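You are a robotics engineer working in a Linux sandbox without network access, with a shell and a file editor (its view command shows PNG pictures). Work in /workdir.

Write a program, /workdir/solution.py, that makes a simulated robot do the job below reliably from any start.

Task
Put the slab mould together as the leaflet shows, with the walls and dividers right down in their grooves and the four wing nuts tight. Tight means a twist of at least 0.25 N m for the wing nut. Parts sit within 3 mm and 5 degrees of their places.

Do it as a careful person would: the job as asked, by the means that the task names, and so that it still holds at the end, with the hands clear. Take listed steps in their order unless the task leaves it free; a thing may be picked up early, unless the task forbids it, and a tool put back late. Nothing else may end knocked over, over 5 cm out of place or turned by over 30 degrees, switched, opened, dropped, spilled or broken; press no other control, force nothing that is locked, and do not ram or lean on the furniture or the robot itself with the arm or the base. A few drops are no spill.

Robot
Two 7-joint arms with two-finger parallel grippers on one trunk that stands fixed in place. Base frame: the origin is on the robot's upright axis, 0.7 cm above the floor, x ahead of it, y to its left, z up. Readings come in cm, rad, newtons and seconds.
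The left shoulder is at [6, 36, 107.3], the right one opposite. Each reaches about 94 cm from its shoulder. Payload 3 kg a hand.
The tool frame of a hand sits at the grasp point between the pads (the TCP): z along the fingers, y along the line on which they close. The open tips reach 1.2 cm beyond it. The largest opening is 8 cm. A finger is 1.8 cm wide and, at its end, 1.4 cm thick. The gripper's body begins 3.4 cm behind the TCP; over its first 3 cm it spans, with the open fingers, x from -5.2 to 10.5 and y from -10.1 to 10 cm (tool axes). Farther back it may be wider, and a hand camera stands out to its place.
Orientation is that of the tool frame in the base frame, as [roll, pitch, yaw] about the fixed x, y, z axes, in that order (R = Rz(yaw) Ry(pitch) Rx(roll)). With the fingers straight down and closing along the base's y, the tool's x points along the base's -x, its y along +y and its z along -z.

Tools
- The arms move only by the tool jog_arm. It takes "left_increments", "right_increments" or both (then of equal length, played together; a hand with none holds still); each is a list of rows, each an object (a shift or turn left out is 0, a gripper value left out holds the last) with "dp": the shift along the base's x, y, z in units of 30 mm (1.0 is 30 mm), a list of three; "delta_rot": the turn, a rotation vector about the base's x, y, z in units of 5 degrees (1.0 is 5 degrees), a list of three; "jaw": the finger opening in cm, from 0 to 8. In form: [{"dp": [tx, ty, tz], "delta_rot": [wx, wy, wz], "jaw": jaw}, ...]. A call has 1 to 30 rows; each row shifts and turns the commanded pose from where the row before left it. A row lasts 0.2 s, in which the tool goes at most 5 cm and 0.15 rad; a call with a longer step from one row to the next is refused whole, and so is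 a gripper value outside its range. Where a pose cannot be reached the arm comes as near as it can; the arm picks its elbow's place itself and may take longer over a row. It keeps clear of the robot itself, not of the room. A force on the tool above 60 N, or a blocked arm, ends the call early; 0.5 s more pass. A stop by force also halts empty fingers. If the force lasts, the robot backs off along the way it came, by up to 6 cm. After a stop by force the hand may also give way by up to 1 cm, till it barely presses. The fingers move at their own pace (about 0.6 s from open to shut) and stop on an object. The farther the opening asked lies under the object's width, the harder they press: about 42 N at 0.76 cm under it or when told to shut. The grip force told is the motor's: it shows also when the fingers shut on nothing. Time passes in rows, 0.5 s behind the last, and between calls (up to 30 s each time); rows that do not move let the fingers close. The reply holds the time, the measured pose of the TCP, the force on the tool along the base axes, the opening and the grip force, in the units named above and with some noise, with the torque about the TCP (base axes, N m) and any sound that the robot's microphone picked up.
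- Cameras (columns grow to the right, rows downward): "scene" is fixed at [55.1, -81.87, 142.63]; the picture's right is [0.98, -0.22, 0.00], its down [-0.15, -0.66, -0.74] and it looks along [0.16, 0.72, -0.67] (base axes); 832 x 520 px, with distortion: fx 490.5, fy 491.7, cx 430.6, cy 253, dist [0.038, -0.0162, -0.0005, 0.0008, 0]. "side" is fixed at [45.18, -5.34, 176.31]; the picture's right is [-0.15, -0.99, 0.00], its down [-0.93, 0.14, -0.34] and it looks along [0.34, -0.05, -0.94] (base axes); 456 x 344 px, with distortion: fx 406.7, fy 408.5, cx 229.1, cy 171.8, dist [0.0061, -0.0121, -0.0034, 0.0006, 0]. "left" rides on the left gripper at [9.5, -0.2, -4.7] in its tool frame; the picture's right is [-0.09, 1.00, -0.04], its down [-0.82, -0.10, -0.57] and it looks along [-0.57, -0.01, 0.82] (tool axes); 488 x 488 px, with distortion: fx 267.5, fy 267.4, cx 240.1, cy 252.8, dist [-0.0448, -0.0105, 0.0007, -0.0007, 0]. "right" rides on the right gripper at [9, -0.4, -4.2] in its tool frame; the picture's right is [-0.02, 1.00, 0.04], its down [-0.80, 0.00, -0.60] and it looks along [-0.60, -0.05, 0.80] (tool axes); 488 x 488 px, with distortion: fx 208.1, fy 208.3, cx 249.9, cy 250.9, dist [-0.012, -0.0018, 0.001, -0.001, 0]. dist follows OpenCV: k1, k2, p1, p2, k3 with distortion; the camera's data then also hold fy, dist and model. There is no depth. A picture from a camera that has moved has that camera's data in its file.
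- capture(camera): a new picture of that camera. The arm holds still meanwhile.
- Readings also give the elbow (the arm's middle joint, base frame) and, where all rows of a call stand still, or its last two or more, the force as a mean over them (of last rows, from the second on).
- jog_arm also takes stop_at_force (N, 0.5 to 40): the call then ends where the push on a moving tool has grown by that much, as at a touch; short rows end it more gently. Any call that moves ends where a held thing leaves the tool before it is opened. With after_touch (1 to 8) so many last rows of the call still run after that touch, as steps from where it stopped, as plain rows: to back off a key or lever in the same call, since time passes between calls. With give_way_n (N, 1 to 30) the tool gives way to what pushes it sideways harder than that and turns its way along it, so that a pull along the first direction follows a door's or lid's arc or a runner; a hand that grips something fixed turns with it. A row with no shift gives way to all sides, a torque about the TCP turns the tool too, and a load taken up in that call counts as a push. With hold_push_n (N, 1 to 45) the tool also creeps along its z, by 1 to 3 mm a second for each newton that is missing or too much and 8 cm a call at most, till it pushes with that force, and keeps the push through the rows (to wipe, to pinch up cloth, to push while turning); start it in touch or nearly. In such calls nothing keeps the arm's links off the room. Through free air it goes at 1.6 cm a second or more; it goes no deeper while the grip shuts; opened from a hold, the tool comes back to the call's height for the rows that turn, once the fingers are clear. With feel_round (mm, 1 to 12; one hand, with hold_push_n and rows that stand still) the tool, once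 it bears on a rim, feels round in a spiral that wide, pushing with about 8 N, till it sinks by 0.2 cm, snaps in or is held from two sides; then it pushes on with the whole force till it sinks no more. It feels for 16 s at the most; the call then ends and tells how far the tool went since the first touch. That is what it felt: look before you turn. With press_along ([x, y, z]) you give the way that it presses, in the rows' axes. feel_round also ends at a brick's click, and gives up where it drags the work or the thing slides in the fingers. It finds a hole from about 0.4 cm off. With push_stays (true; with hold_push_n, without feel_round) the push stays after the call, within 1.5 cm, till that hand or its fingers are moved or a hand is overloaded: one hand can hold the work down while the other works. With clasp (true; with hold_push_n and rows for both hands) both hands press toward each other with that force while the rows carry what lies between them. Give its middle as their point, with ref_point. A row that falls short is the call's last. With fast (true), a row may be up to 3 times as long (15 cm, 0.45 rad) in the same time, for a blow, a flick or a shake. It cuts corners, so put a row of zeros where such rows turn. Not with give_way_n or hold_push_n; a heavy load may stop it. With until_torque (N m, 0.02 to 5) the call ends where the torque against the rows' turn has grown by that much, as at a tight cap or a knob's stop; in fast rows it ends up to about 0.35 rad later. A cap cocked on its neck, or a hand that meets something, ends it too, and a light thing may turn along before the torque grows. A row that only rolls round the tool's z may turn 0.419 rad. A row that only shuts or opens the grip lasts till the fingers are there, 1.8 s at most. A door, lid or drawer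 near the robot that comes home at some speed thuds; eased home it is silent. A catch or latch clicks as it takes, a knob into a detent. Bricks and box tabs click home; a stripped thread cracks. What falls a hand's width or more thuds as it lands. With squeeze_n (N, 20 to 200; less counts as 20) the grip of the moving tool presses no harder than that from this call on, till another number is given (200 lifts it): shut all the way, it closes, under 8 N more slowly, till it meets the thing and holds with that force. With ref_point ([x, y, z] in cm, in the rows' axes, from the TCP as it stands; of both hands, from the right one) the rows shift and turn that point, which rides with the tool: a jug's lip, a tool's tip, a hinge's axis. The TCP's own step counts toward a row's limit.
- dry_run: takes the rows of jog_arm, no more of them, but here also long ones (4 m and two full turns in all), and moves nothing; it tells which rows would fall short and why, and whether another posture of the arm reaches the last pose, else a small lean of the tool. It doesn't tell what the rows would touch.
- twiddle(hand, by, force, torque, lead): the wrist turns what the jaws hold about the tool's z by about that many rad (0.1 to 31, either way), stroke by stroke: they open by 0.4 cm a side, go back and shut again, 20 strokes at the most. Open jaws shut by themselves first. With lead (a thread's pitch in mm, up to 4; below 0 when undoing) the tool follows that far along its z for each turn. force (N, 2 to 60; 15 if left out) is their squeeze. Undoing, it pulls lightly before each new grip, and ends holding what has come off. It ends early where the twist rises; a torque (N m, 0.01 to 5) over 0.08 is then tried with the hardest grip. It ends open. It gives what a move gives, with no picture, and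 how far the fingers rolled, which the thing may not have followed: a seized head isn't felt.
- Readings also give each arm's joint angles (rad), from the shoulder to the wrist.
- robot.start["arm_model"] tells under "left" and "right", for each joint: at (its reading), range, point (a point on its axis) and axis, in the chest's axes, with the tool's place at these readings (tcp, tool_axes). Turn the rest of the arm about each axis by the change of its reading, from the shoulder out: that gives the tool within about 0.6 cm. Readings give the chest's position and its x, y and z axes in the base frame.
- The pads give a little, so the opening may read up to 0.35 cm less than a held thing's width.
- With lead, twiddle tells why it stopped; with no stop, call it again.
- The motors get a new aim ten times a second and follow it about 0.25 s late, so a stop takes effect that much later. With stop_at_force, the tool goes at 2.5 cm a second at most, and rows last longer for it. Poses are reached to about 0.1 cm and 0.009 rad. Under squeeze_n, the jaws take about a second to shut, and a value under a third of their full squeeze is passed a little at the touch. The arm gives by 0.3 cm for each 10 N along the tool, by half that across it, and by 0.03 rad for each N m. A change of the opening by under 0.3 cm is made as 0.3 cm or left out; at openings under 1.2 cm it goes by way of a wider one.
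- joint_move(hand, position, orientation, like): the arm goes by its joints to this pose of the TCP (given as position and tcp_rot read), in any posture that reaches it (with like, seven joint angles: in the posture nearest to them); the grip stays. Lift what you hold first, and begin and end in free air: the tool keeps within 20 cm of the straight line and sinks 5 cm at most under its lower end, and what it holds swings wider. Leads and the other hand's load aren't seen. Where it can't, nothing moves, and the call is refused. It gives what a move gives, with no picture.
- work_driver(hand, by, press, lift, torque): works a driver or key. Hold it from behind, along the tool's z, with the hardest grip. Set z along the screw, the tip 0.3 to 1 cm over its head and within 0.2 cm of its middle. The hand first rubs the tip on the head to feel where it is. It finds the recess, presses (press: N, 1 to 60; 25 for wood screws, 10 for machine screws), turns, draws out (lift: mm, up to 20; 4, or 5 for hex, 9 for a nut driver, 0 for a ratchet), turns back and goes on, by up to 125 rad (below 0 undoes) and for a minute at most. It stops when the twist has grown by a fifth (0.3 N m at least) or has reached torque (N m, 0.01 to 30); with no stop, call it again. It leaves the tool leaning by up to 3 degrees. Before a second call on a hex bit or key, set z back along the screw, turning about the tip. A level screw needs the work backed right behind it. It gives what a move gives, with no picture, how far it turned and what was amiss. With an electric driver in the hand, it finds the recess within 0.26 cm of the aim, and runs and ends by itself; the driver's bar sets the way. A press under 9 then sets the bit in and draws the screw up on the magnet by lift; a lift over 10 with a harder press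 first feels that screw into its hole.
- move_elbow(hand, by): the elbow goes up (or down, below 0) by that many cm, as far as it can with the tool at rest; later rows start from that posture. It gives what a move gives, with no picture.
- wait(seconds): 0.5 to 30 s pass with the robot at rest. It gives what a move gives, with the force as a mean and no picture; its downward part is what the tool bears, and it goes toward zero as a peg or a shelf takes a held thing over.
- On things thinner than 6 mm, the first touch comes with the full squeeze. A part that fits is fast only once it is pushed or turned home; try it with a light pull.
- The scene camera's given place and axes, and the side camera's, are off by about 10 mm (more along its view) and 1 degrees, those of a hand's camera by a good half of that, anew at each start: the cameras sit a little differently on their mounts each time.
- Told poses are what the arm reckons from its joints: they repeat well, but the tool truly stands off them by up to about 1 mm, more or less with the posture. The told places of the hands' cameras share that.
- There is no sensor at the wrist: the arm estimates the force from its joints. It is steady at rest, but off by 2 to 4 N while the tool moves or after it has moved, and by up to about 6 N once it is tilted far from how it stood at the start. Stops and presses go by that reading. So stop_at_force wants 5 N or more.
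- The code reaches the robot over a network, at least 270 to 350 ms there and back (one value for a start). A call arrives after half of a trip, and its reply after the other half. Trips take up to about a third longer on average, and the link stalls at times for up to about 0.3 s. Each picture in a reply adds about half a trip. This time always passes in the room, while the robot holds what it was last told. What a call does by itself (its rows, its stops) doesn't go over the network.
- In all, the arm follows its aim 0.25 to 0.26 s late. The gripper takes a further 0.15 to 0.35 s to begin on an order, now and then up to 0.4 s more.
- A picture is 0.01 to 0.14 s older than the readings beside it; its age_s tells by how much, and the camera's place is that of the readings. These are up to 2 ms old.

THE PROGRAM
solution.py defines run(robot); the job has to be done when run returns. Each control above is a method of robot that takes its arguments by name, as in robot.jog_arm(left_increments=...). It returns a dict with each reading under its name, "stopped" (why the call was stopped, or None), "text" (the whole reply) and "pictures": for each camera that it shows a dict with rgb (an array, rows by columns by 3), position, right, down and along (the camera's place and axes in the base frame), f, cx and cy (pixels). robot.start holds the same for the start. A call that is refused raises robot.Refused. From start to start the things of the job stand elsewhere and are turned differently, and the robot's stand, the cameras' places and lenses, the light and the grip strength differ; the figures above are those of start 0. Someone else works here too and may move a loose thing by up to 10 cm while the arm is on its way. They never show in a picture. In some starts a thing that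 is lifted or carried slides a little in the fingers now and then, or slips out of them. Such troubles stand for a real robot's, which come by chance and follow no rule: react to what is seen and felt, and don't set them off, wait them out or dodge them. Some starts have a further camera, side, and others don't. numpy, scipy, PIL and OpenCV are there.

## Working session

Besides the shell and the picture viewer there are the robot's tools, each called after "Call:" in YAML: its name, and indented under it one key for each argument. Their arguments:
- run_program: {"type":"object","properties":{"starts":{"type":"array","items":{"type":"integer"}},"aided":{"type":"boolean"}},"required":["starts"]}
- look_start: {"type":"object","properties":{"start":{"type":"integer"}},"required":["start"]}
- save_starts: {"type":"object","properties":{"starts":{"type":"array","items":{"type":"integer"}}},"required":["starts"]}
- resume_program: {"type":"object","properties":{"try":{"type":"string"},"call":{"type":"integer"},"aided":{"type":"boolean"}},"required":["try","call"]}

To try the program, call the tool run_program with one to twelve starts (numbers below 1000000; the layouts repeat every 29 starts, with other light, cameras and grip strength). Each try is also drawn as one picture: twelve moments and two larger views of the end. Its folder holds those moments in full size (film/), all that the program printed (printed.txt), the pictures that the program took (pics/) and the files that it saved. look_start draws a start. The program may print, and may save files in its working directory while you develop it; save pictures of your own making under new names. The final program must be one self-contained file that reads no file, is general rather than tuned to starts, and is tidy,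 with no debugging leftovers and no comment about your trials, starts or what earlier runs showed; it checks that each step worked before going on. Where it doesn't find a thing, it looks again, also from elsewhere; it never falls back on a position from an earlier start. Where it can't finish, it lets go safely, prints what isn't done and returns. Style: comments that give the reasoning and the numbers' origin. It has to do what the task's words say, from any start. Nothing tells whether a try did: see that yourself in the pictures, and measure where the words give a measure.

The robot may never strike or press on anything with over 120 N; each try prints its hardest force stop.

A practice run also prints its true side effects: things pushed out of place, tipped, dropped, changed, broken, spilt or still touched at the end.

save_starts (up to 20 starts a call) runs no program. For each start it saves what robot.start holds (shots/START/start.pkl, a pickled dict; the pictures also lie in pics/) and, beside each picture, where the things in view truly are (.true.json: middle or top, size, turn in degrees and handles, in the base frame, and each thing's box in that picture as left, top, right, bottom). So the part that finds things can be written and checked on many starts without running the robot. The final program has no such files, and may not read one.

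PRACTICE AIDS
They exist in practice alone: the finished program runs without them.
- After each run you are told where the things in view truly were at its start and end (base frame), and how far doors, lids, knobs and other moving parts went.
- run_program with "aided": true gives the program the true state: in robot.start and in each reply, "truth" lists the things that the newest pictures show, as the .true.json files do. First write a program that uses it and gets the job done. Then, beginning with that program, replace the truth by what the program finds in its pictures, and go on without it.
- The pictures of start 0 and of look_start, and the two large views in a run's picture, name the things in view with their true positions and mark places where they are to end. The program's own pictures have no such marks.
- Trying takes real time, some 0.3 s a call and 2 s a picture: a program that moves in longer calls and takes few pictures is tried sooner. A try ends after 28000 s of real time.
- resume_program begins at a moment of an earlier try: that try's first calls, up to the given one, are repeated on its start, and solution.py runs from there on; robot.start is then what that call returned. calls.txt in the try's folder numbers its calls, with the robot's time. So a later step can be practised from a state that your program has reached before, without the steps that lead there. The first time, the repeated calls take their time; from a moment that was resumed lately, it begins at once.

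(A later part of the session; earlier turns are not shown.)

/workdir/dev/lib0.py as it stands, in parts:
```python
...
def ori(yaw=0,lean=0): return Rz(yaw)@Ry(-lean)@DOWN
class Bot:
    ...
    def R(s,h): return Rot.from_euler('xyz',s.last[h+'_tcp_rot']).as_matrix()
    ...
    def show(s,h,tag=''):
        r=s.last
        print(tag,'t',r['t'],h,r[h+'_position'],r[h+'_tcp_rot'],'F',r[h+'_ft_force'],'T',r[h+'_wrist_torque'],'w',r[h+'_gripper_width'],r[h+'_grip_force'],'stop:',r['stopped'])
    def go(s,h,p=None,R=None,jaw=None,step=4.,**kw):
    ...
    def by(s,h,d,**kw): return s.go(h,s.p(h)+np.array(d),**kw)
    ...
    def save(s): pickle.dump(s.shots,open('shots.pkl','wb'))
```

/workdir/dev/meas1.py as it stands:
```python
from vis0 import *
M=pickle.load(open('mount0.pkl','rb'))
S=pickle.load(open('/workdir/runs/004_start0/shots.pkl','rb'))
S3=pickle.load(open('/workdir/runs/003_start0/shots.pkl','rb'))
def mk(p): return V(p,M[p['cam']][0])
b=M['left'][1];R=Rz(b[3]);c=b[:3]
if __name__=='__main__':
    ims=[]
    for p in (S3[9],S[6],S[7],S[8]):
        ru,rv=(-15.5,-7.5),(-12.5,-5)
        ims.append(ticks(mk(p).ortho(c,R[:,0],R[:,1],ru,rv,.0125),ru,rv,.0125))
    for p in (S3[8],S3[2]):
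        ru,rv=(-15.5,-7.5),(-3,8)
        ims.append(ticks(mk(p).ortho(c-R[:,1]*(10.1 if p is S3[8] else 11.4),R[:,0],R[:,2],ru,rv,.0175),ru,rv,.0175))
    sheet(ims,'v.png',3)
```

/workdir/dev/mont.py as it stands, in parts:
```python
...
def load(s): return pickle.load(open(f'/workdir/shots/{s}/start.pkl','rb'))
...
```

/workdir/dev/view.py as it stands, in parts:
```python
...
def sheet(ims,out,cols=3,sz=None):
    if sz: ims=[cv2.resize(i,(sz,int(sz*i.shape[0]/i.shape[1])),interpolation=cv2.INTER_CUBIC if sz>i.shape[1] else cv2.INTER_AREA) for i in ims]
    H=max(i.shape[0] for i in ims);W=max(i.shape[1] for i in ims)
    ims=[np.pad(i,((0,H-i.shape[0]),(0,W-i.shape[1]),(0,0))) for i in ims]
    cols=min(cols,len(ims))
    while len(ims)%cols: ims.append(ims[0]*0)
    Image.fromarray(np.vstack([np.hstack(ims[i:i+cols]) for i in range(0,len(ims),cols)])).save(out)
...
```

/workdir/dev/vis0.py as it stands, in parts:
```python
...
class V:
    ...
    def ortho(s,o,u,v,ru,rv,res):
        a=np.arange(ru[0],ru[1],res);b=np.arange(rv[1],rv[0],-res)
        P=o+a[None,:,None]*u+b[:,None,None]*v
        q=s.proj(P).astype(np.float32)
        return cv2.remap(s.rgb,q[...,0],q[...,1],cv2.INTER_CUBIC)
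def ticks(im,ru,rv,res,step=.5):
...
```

View /workdir/dev/v.png

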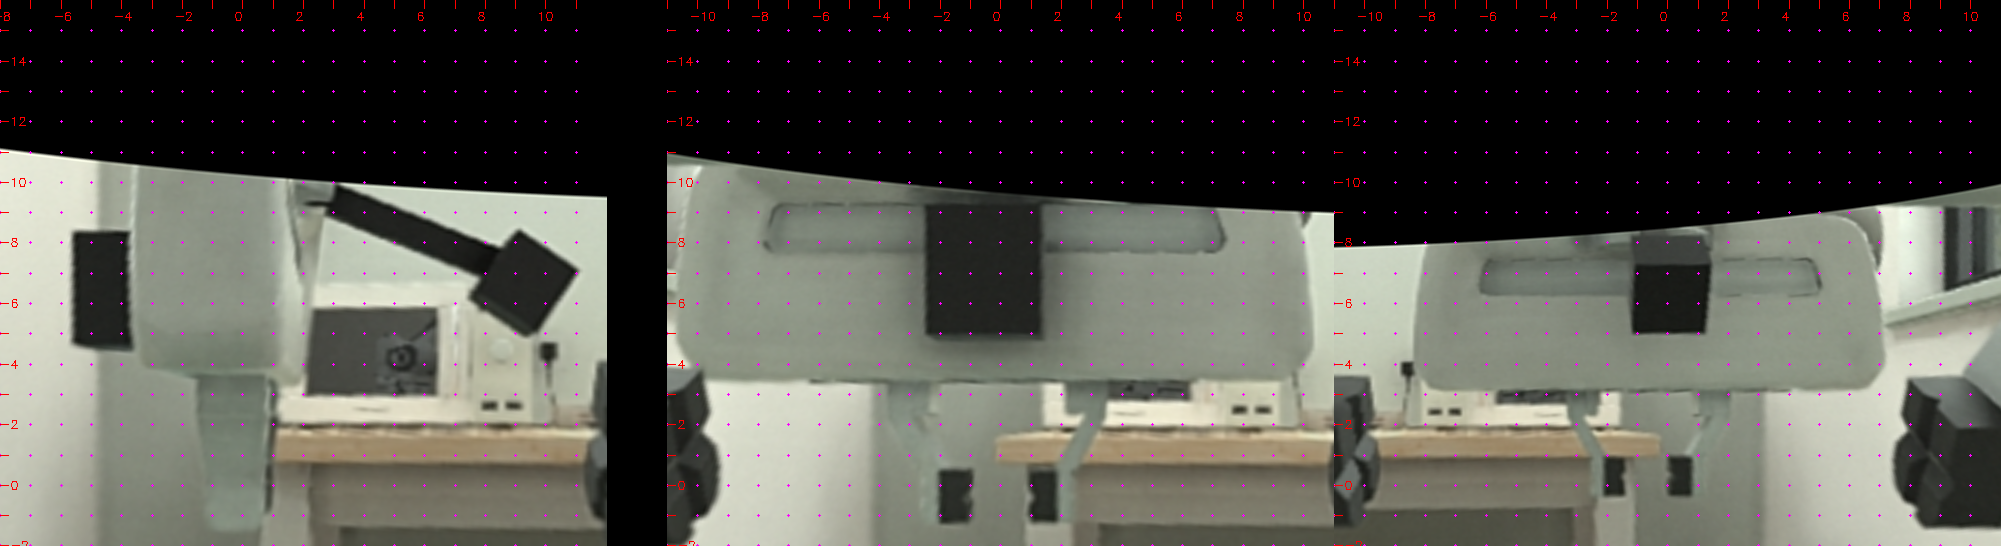

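```bash
cd /workdir && cat > dev/e7.py <<'E'
def run(robot):
    b=Bot(robot)
    def cap(h,tag=''):
        b.cap(h,tag); b.shots[-1]['q']=b.last[h+'_joint angles']
        o='right' if h=='left' else 'left'
        b.shots[-1]['other']=(b.p(o),b.R(o))
    for h,p,yaw,L in (('left',[77.3,27.8,79.6],-2,13.2),('left',[82.8,17.2,79.6],-2,7.95),('right',[68.9,-32.6,78.9],-7,10.9),('right',[67.9,-42.1,78.9],-6,7.45),('right',[67.9,-49,76.7],0,11.5)):
        o='right' if h=='left' else 'left'; sg=1 if h=='left' else -1
        p=np.array(p)-[0,0,1.2]; j=3.4 if L==11.5 else 2.2 if h=='left' else 1.4
        b.go(o,[52,-sg*35,100],ori(90*sg,0),jaw=8)
        b.go(h,p+[0,0,14],ori(yaw),jaw=j); b.go(h,p+[0,0,4],ori(yaw)); b.go(h,p,ori(yaw),stop_at_force=10); b.go(h,jaw=0); b.show(h); cap(h,'own')
        b.by(h,[0,0,18]); b.show(h)
        b.go(h,[62,sg*(L+2),98],ori(-90*sg))
        b.go(o,[62,-sg*1,98],ori(90*sg,45)); b.show(o); cap(o,'end')
        b.go(o,[62,-sg*16,98],ori(90*sg,45))
        b.go(h,[62,sg*12,98],ori(0))
        b.go(o,[58,sg*-3,97],ori(90*sg,45)); b.show(o); cap(o,'side')
        b.go(o,[52,-sg*35,100],ori(90*sg,0))
        b.go(h,p+[0,0,18],ori(yaw)); b.go(h,p+[0,0,3],ori(yaw)); b.go(h,p,ori(yaw),stop_at_force=8); b.show(h); b.go(h,jaw=j); b.by(h,[0,0,18])
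    b.save()
E
cat dev/lib0.py dev/e7.py > solution.py
```

```text
(no output)
```

Call:
run_program:
  starts: [0]
  aided: true

```text
start 0: the program ran to its end; ended at 193 s after 100 calls; force stops 0; side effects: none; picture: runs/009_start0/film.png
truly, at the start (base frame, cm): slab mould base middle [79.1, -11.7, 78.0], turned -95.0 degrees; long mould wall middle [77.3, 27.8, 76.9], turned 178.0 degrees; short mould wall middle [82.8, 17.2, 76.9], turned 178.0 degrees; long white divider middle [69.1, -29.8, 76.5], turned 174.0 degrees; short blue divider middle [68.3, -38.0, 76.5], turned 174.0 degrees; clamp bar middle [54.7, -27.5, 74.7], turned -95.0 degrees; long mould wall middle [77.1, 22.9, 76.9], turned 178.0 degrees; short mould wall middle [84.0, 12.2, 76.9], turned -2.0 degrees; long white divider middle [68.9, -32.6, 76.5], turned 173.0 degrees; short blue divider middle [67.9, -42.1, 76.5], turned 174.0 degrees; clamp bar middle [67.9, -49.0, 74.7], turned -180.0 degrees; wing nut middle [72.0, 19.4, 75.1], turned -122.0 degrees; wing nut middle [70.6, 11.0, 75.1], turned 134.0 degrees; wing nut middle [66.3, 19.0, 75.1], turned -111.0 degrees; wing nut middle [62.9, 9.4, 74.1], turned 157.0 degrees; divider board middle [68.2, -39.5, 74.4], turned -96.0 degrees
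truly, at the end (base frame, cm): slab mould base middle [79.1, -11.7, 78.0], turned -95.0 degrees; long mould wall middle [77.3, 27.8, 76.9], turned 178.0 degrees; short mould wall middle [82.8, 17.2, 76.9], turned 178.0 degrees; long white divider middle [69.1, -29.8, 76.5], turned 174.0 degrees; short blue divider middle [68.3, -38.0, 76.5], turned 174.0 degrees; clamp bar middle [54.7, -27.5, 74.7], turned -95.0 degrees; long mould wall middle [77.1, 22.9, 76.9], turned 178.0 degrees; short mould wall middle [84.0, 12.2, 76.9], turned -2.0 degrees; long white divider middle [68.9, -32.6, 76.5], turned 173.0 degrees; short blue divider middle [67.9, -42.1, 76.5], turned 174.0 degrees; clamp bar middle [67.8, -48.9, 74.7], turned -180.0 degrees; wing nut middle [72.0, 19.4, 75.1], turned -122.0 degrees; wing nut middle [70.6, 11.0, 75.1], turned 134.0 degrees; wing nut middle [66.3, 19.0, 75.1], turned -110.0 degrees; wing nut middle [62.9, 9.4, 74.1], turned 157.0 degrees; divider board middle [68.2, -39.5, 74.4], turned -96.0 degrees
0.004, 3.105] F [1.4, 2.5, 2.6] T [-0.2, 0.58, -0.09] w 1.19 42.0 stop: None
 t 48.4 left [82.78, 17.18, 78.28] [3.141, 0.005, 3.107] F [-0.1, 1.6, 0.9] T [0.04, 0.16, -0.02] w 1.19 42.3 stop: None
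 t 51.0 left [82.77, 17.2, 96.32] [3.141, 0.005, 3.107] F [-0.9, 1.6, -1.2] T [-0.08, -0.03, 0.01] w 1.19 42.3 stop: None
 t 56.9 right [62.02, -1.01, 98.0] [3.136, 0.786, -1.576] F [0.3, 1.6, -0.4] T [0.2, -0.14, 0.08] w 7.99 0.1 stop: None
 t 64.5 right [58.05, -3.06, 96.96] [3.14, 0.782, -1.571] F [1.2, -0.5, -0.2] T [0.29, -0.19, 0.06] w 7.99 0.1 stop: None
 t 74.0 left [82.77, 17.17, 78.29] [-3.141, 0.005, 3.11] F [0.9, 2.6, 1.1] T [-0.36, 0.19, 0.09] w 1.19 42.0 stop: None
 t 89.3 right [68.9, -32.59, 77.74] [3.136, 0.002, 3.014] F [1.7, -0.6, 0.3] T [0.24, 0.06, -0.1] w 0.4 42.3 stop: None
 t 91.7 right [68.9, -32.62, 95.7] [3.136, 0.0, 3.014] F [-0.3, -0.8, 0.2] T [0.32, -0.12, -0.07] w 0.4 42.6 stop: None
 t 97.8 left [61.99, 0.98, 98.04] [-3.138, 0.782, 1.571] F [0.1, 1.9, 1.1] T [0.04, 0.44, -0.48] w 7.99 0.0 stop: None
 t 105.0 left [57.95, 3.01, 96.91] [-3.135, 0.784, 1.578] F [-0.3, 1.4, 1.5] T [0.01, 0.58, -0.37] w 7.99 0.0 stop: None
 t 114.0 right [68.83, -32.61, 77.75] [-3.14, 0.0, 3.021] F [-0.4, -0.4, 3.5] T [0.16, -0.31, 0.01] w 0.4 41.8 stop: None
 t 125.2 right [67.9, -42.07, 77.65] [-3.141, -0.005, 3.037] F [1.1, -0.7, -0.1] T [0.18, 0.05, -0.01] w 0.4 41.9 stop: None
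 t 127.6 right [67.91, -42.1, 95.6] [-3.14, -0.007, 3.037] F [1.6, -1.6, -0.4] T [0.12, 0.14, -0.11] w 0.4 42.2 stop: None
 t 133.5 left [61.93, 1.11, 98.02] [-3.131, 0.778, 1.573] F [-1.5, 1.8, 0.8] T [-0.01, 0.18, -0.26] w 7.99 0.2 stop: None
 t 140.7 left [57.99, 3.02, 96.89] [-3.138, 0.787, 1.579] F [-0.8, 2.7, 1.6] T [0.0, 0.38, -0.35] w 7.99 0.0 stop: None
 t 150.2 right [67.86, -42.12, 77.66] [3.141, 0.0, 3.042] F [0.9, -1.5, 1.6] T [0.34, 0.19, 0.02] w 0.4 42.3 stop: None
 t 162.8 right [67.9, -48.95, 75.47] [3.14, 0.005, -3.136] F [-0.4, -1.2, 0.9] T [0.46, -0.2, 0.08] w 2.11 42.0 stop: None
 t 165.3 right [67.9, -48.94, 93.48] [3.14, 0.005, -3.136] F [0.7, -0.3, 0.0] T [0.19, 0.03, -0.03] w 2.11 41.8 stop: None
 t 171.5 left [62.02, 0.95, 98.0] [-3.14, 0.78, 1.569] F [-0.4, 2.0, 2.7] T [-0.01, 0.4, -0.31] w 7.99 0.0 stop: None
 t 178.6 left [58.01, 3.04, 96.92] [3.138, 0.783, 1.571] F [-0.4, 3.6, 2.7] T [-0.1, 0.45, -0.16] w 7.99 0.0 stop: None
 t 189.2 right [67.81, -48.97, 75.48] [3.14, 0.001, 3.141] F [2.2, 1.1, 0.3] T [0.04, 0.15, -0.04] w 2.11 41.8 stop: None
```

```bash
cd /workdir/dev && cat > meas3.py <<'E'
from meas1 import *
import glob
G=pickle.load(open('/workdir/runs/009_start0/shots.pkl','rb'))
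ims=[];i2=[]
for k,L in enumerate((13.2,7.95,10.9,7.45,11.5)):
    g=G[3*k+1];p,R=g['other']; ru,rv=(-2,2),(-5,2)
    ims.append(ticks(mk(g).ortho(p-L*R[:,0],R[:,1],-R[:,2],ru,rv,.011),ru,rv,.011,.5))
    g=G[3*k+2];p,R=g['other']; ru,rv=(L-3.2,L+.8),(-5,2)
    i2.append(ticks(mk(g).ortho(p+R[:,1]*[-.6,-.6,.2,.2,1.1][k],R[:,0],-R[:,2],ru,rv,.011),ru,rv,.011,.5))
sheet([((i/255.)**.7*255).astype(np.uint8) for i in ims+i2],'v.png',5)
E
python3 meas3.py
```

```text
(no output)
```

View /workdir/dev/v.png

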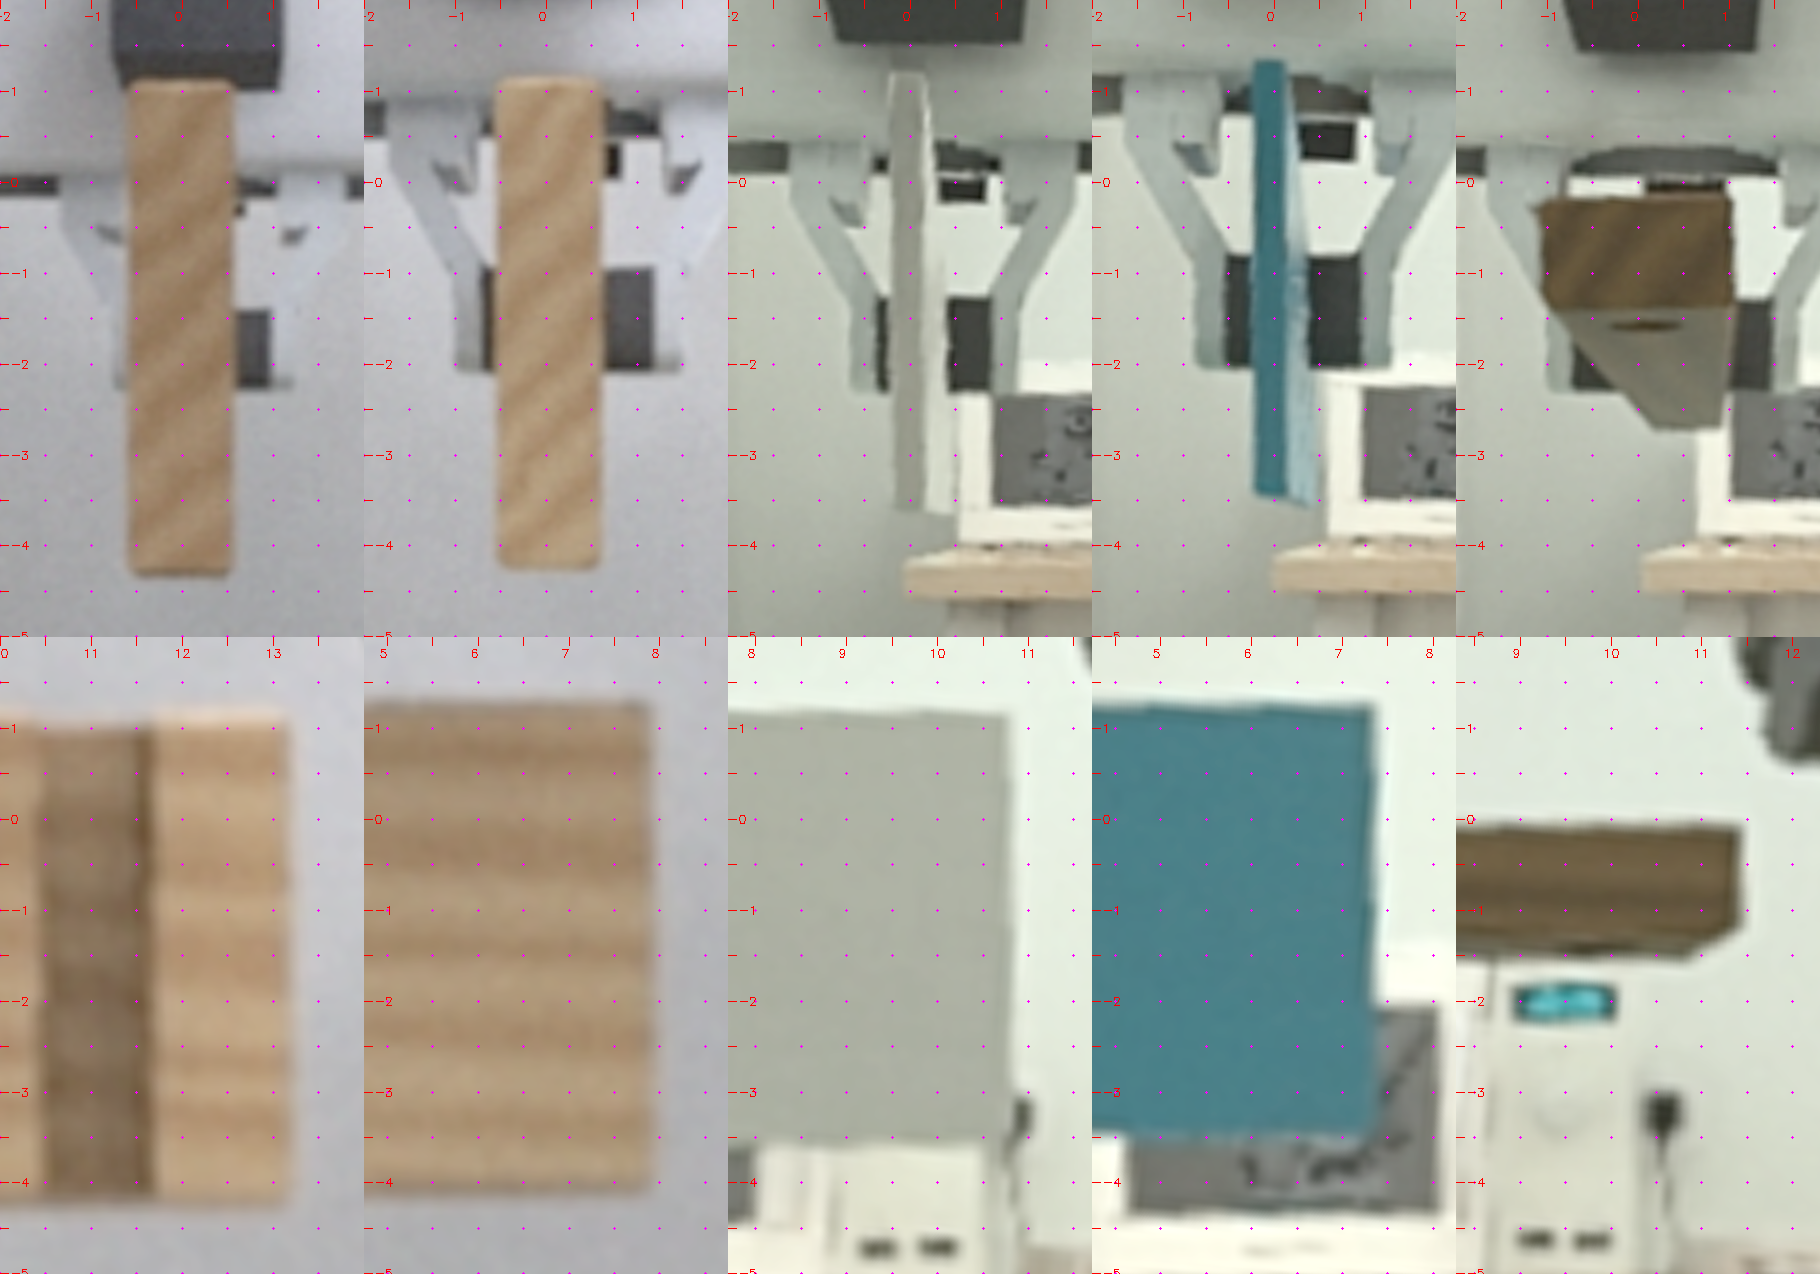

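```bash
mkdir -p /workdir/src && cd /workdir/src && cat > a_geom.py <<'E'
"""Assemble the slab mould in the leaflet's order, using the two hand cameras.

Lengths are in cm and angles in degrees unless a name or comment says otherwise.
A pose is a 4 x 4 matrix in the robot's base frame.
"""
import itertools

import cv2
import numpy as np
from scipy import ndimage
from scipy.optimize import least_squares
from scipy.spatial.transform import Rotation

X, Y, Z = np.eye(3)


class Trouble(Exception):
    """A step did not go as planned; the caller looks again and retries."""


# --------------------------------------------------------------------------
# Poses
# --------------------------------------------------------------------------

def unit(v):
    v = np.asarray(v, float)
    return v / (np.linalg.norm(v, axis=-1, keepdims=True) + 1e-12)


def turn(rotvec):
    """Rotation matrix of a rotation vector given in degrees."""
    return cv2.Rodrigues(np.radians(np.asarray(rotvec, float)))[0]


def rotvec_of(rotation):
    return np.degrees(Rotation.from_matrix(rotation).as_rotvec())


def pose(at=(0, 0, 0), rotation=None):
    result = np.eye(4)
    result[:3, 3] = at
    if rotation is not None:
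        result[:3, :3] = rotation
    return result


def inverse(p):
    return pose(-p[:3, :3].T @ p[:3, 3], p[:3, :3].T)


def apply(p, points):
    return np.asarray(points, float) @ p[:3, :3].T + p[:3, 3]


def shifted(p, by):
    return pose(p[:3, 3] + by, p[:3, :3])


def nudged(p, step):
    """The pose after a shift step[:3] and a turn step[3:6] in its own axes."""
    return p @ pose(step[:3], turn(step[3:6]))


def heading(v):
    return float(np.degrees(np.arctan2(v[1], v[0])))


def angle_between(a, b):
    return float(np.degrees(np.arccos(np.clip(unit(a) @ unit(b), -1, 1))))


def swing(a, b):
    """Rotation vector of the shortest turn from direction a to direction b."""
    return unit(np.cross(a, b)) * angle_between(a, b)


def wrapped(angle, about=0.0):
    return (angle - about + 180) % 360 - 180 + about


def apart(a, b):
    """Distance and angle between two poses."""
    return (float(np.linalg.norm(a[:3, 3] - b[:3, 3])),
            float(np.linalg.norm(rotvec_of(a[:3, :3] @ b[:3, :3].T))))


def between(a, b, share):
    return pose(a[:3, 3] + share * (b[:3, 3] - a[:3, 3]),
                turn(share * rotvec_of(b[:3, :3] @ a[:3, :3].T)) @ a[:3, :3])


def hand_pose(at, yaw=0.0, lean=0.0):
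    """Fingers down, the camera facing `yaw`; `lean` swings the tips that way."""
    return pose(at, turn(yaw * Z) @ turn(-lean * Y) @ np.diag([-1.0, 1.0, -1.0]))


E
cat > c_arm.py <<'E'
# --------------------------------------------------------------------------
# Arms
# --------------------------------------------------------------------------

class Arm:
    """One arm: what it can reach, and moves between absolute poses.

    jog_arm takes steps from the last commanded pose, so that pose (`aim`) is
    tracked here and tied to the measured one again whenever a call ends early.
    """

    def __init__(self, robot, name, readings):
        self.robot, self.name, self.readings = robot, name, readings
        self.side = 1 if name == "left" else -1
        model = robot.start["arm_model"][name]
        joints = np.array(model["point"])
        self.shoulder = joints[0] + robot.start["chest position"]
        self.upper = np.linalg.norm(joints[3] - joints[0])
        self.fore = np.linalg.norm(joints[4] - joints[3])
        self.offset = 8.8    # wrist centre to the roll axis (arm_model)
        self.length = 20.7   # from there along the roll axis to the TCP
        self.roll_range = np.sort(self.side * np.degrees(model["range"][6]))
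        self.aim = self.pose
        self.mount = np.zeros(6)   # true camera pose relative to the told one
        self.gains = np.ones(3)    # white balance of the camera

    def read(self, what):
        return np.array(self.readings[f"{self.name}_{what}"], float)

    @property
    def pose(self):
        return pose(self.read("position"), Rotation.from_euler("xyz", self.read("tcp_rot")).as_matrix())

    @property
    def opening(self):
        return float(self.read("gripper_width"))

    def posture(self, tool):
        """Spare reach, wrist bend, roll and wrist centre for a pose, elbow up."""
        axis = tool[:3, 2]
        flange = tool[:3, 3] - self.length * axis
        forearm = unit(flange - self.shoulder)
        for _ in range(4):
            outward = unit(forearm - (forearm @ axis) * axis)
            wrist = flange - self.offset * outward
            span = np.linalg.norm(wrist - self.shoulder)
            along = (wrist - self.shoulder) / span
            cosine = min(1.0, (span ** 2 + self.fore ** 2 - self.upper ** 2) / (2 * span * self.fore))
            forearm = cosine * along - np.sqrt(1 - cosine ** 2) * unit(Z - along[2] * along)
        bend = np.degrees(np.arctan2(forearm @ outward, forearm @ axis))
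        roll = np.degrees(np.arctan2(np.cross(outward, tool[:3, 0]) @ axis, -outward @ tool[:3, 0]))
        return self.upper + self.fore - span, bend, wrapped(roll, self.roll_range.mean()), wrist

    def reaches(self, tool, spare=1.0):
        """Clear of the stretched or folded elbow, the straight wrist and the roll stops."""
        left_over, bend, roll, _ = self.posture(tool)
        return (spare < left_over < 42 and 15 < bend < 150
                and self.roll_range[0] + 8 < roll < self.roll_range[1] - 8)

    def route(self, start, goal):
        """Poses along a straight line, rolling the way that avoids the roll stop."""
        ends = []
        for tool in (start, goal):
            tilt = swing(-Z, tool[:3, 2])
            yaw = heading(-(turn(-tilt) @ tool[:3, 0]))
            _, _, roll, wrist = self.posture(tool)
            ends.append(np.r_[tool[:3, 3], tilt, wrapped(yaw, roll + heading(wrist - self.shoulder))])
        change = ends[1] - ends[0]
        # A row may go 5 cm and 8.6 degrees; stay a little under both.
        count = int(max(np.linalg.norm(change[:3]) / 4.0, (np.linalg.norm(change[3:6]) + abs(change[6])) / 8.0)) + 1
        states = [ends[0] + change * k / count for k in range(1, count + 1)]
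        return [pose(s[:3], turn(s[3:6]) @ hand_pose(s[:3], s[6])[:3, :3]) for s in states]

    def line(self, goal, step):
        """Poses from the aim straight to a nearby goal, `step` cm a row."""
        distance, angle = apart(self.aim, goal)
        count = int(max(distance / step, angle / 6.0)) + 1
        return [between(self.aim, goal, k / count) for k in range(1, count + 1)]

    def rows(self, path):
        return [{"dp": ((b[:3, 3] - a[:3, 3]) / 3.0).tolist(),
                 "delta_rot": (rotvec_of(b[:3, :3] @ a[:3, :3].T) / 5.0).tolist()}
                for a, b in zip([self.aim] + path, path)]

    def send(self, rows, **options):
        reply = self.robot.jog_arm(**{self.name + "_increments": rows}, **options)
        self.readings.update(reply)
        return reply["stopped"]

    def stopped_on(self, path):
        """After a stop the command lies on the path, as far along as the tool got."""
        here = self.pose
        steps = [between(a, b, share) for a, b in zip([self.aim] + path, path) for share in np.linspace(0, 1, 11)]
        nearest = min(steps, key=lambda p: np.dot(apart(p, here), (1.0, 0.2)))
        distance, angle = apart(nearest, here)
        self.aim = nearest if distance < 0.25 and angle < 2.0 else here

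    def follow(self, path, jaw=None, **options):
        """Play a list of poses; returns why the move stopped early, or None."""
        for first in range(0, len(path), 30):
            piece = path[first:first + 30]
            rows = self.rows(piece)
            if jaw is not None:
                rows[0]["jaw"] = float(jaw)
            stopped = self.send(rows, **options)
            if stopped:
                self.stopped_on(piece)
                return stopped
            self.aim = piece[-1]
        return None

    def slide(self, goal, step=1.5, **options):
        return self.follow(self.line(goal, step), **options)

    def grip(self, opening, **options):
        self.send([{"jaw": float(opening)}], **options)

    def look(self):
        return View(self.robot.capture(camera=self.name)["pictures"][self.name], self)


E
cat > ../dev/collect1.py <<'E'
import pickle
SH=[]
class View:
    def __init__(s,pic,arm):
        p=dict(pic); p.update(cam=arm.name,tool=arm.pose,tcp=arm.pose[:3,3],R=arm.pose[:3,:3],jaw=arm.opening,tag=TAG[0],q=arm.read('joint angles'))
        p['png']=cv2.imencode('.png',p.pop('rgb'))[1]
        SH.append(p)
TAG=['']
def run(robot):
    rd=dict(robot.start); L,R=Arm(robot,'left',rd),Arm(robot,'right',rd)
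    B=[t for t in robot.start['truth'] if t['name'].startswith('slab')][0]
    c=np.array(B['centre']); z0=B['foot_top_z'][0]; c[2]=z0+2.2
    def go(a,T):
        st=a.follow(a.route(a.aim,T)); po=a.posture(T); q=a.read('joint angles')
        print(a.name,T[:3,3].round(0),'err',np.round(apart(a.pose,T),2),'model',np.round(po[:3],1),'q4,q6,q7',np.degrees(q[[3,5,6]]).round(0),st)
    for a in (L,R): go(a,hand_pose([52,a.side*42,101]))
    for a in (L,R):
        TAG[0]='survey'
        for y in (46,28,10):
            go(a,hand_pose([67,a.side*y,99],0,-20)); a.look()
        TAG[0]='cal'
        n=0
        for yaw,lean,back,up,side in ((0,15,5,12,0),(-40,-10,8,16,0),(-90,0,7,13,7),(-130,0,5,17,12),(40,5,10,14,6)):
            f=turn(a.side*yaw*Z)
            at=c-back*f[:,0]+up*Z
            d=unit((a.shoulder-at)*[1,1,0])
            while not a.reaches(hand_pose(at,a.side*yaw,lean),0.7): at=at+.5*d
            go(a,hand_pose(at,a.side*yaw,lean)); a.look()
        TAG[0]='survey'
        for y in (4,21,38):
            go(a,hand_pose([79,a.side*y,97],180,-20)); a.look()
        go(a,hand_pose([52,a.side*42,101],-a.side*90))
    pickle.dump((SH,robot.start['truth']),open('shots.pkl','wb'))
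    print('\n'*3000)
E
cd ..; cat src/a_geom.py src/c_arm.py dev/collect1.py > solution.py
```

```text
(no output)
```

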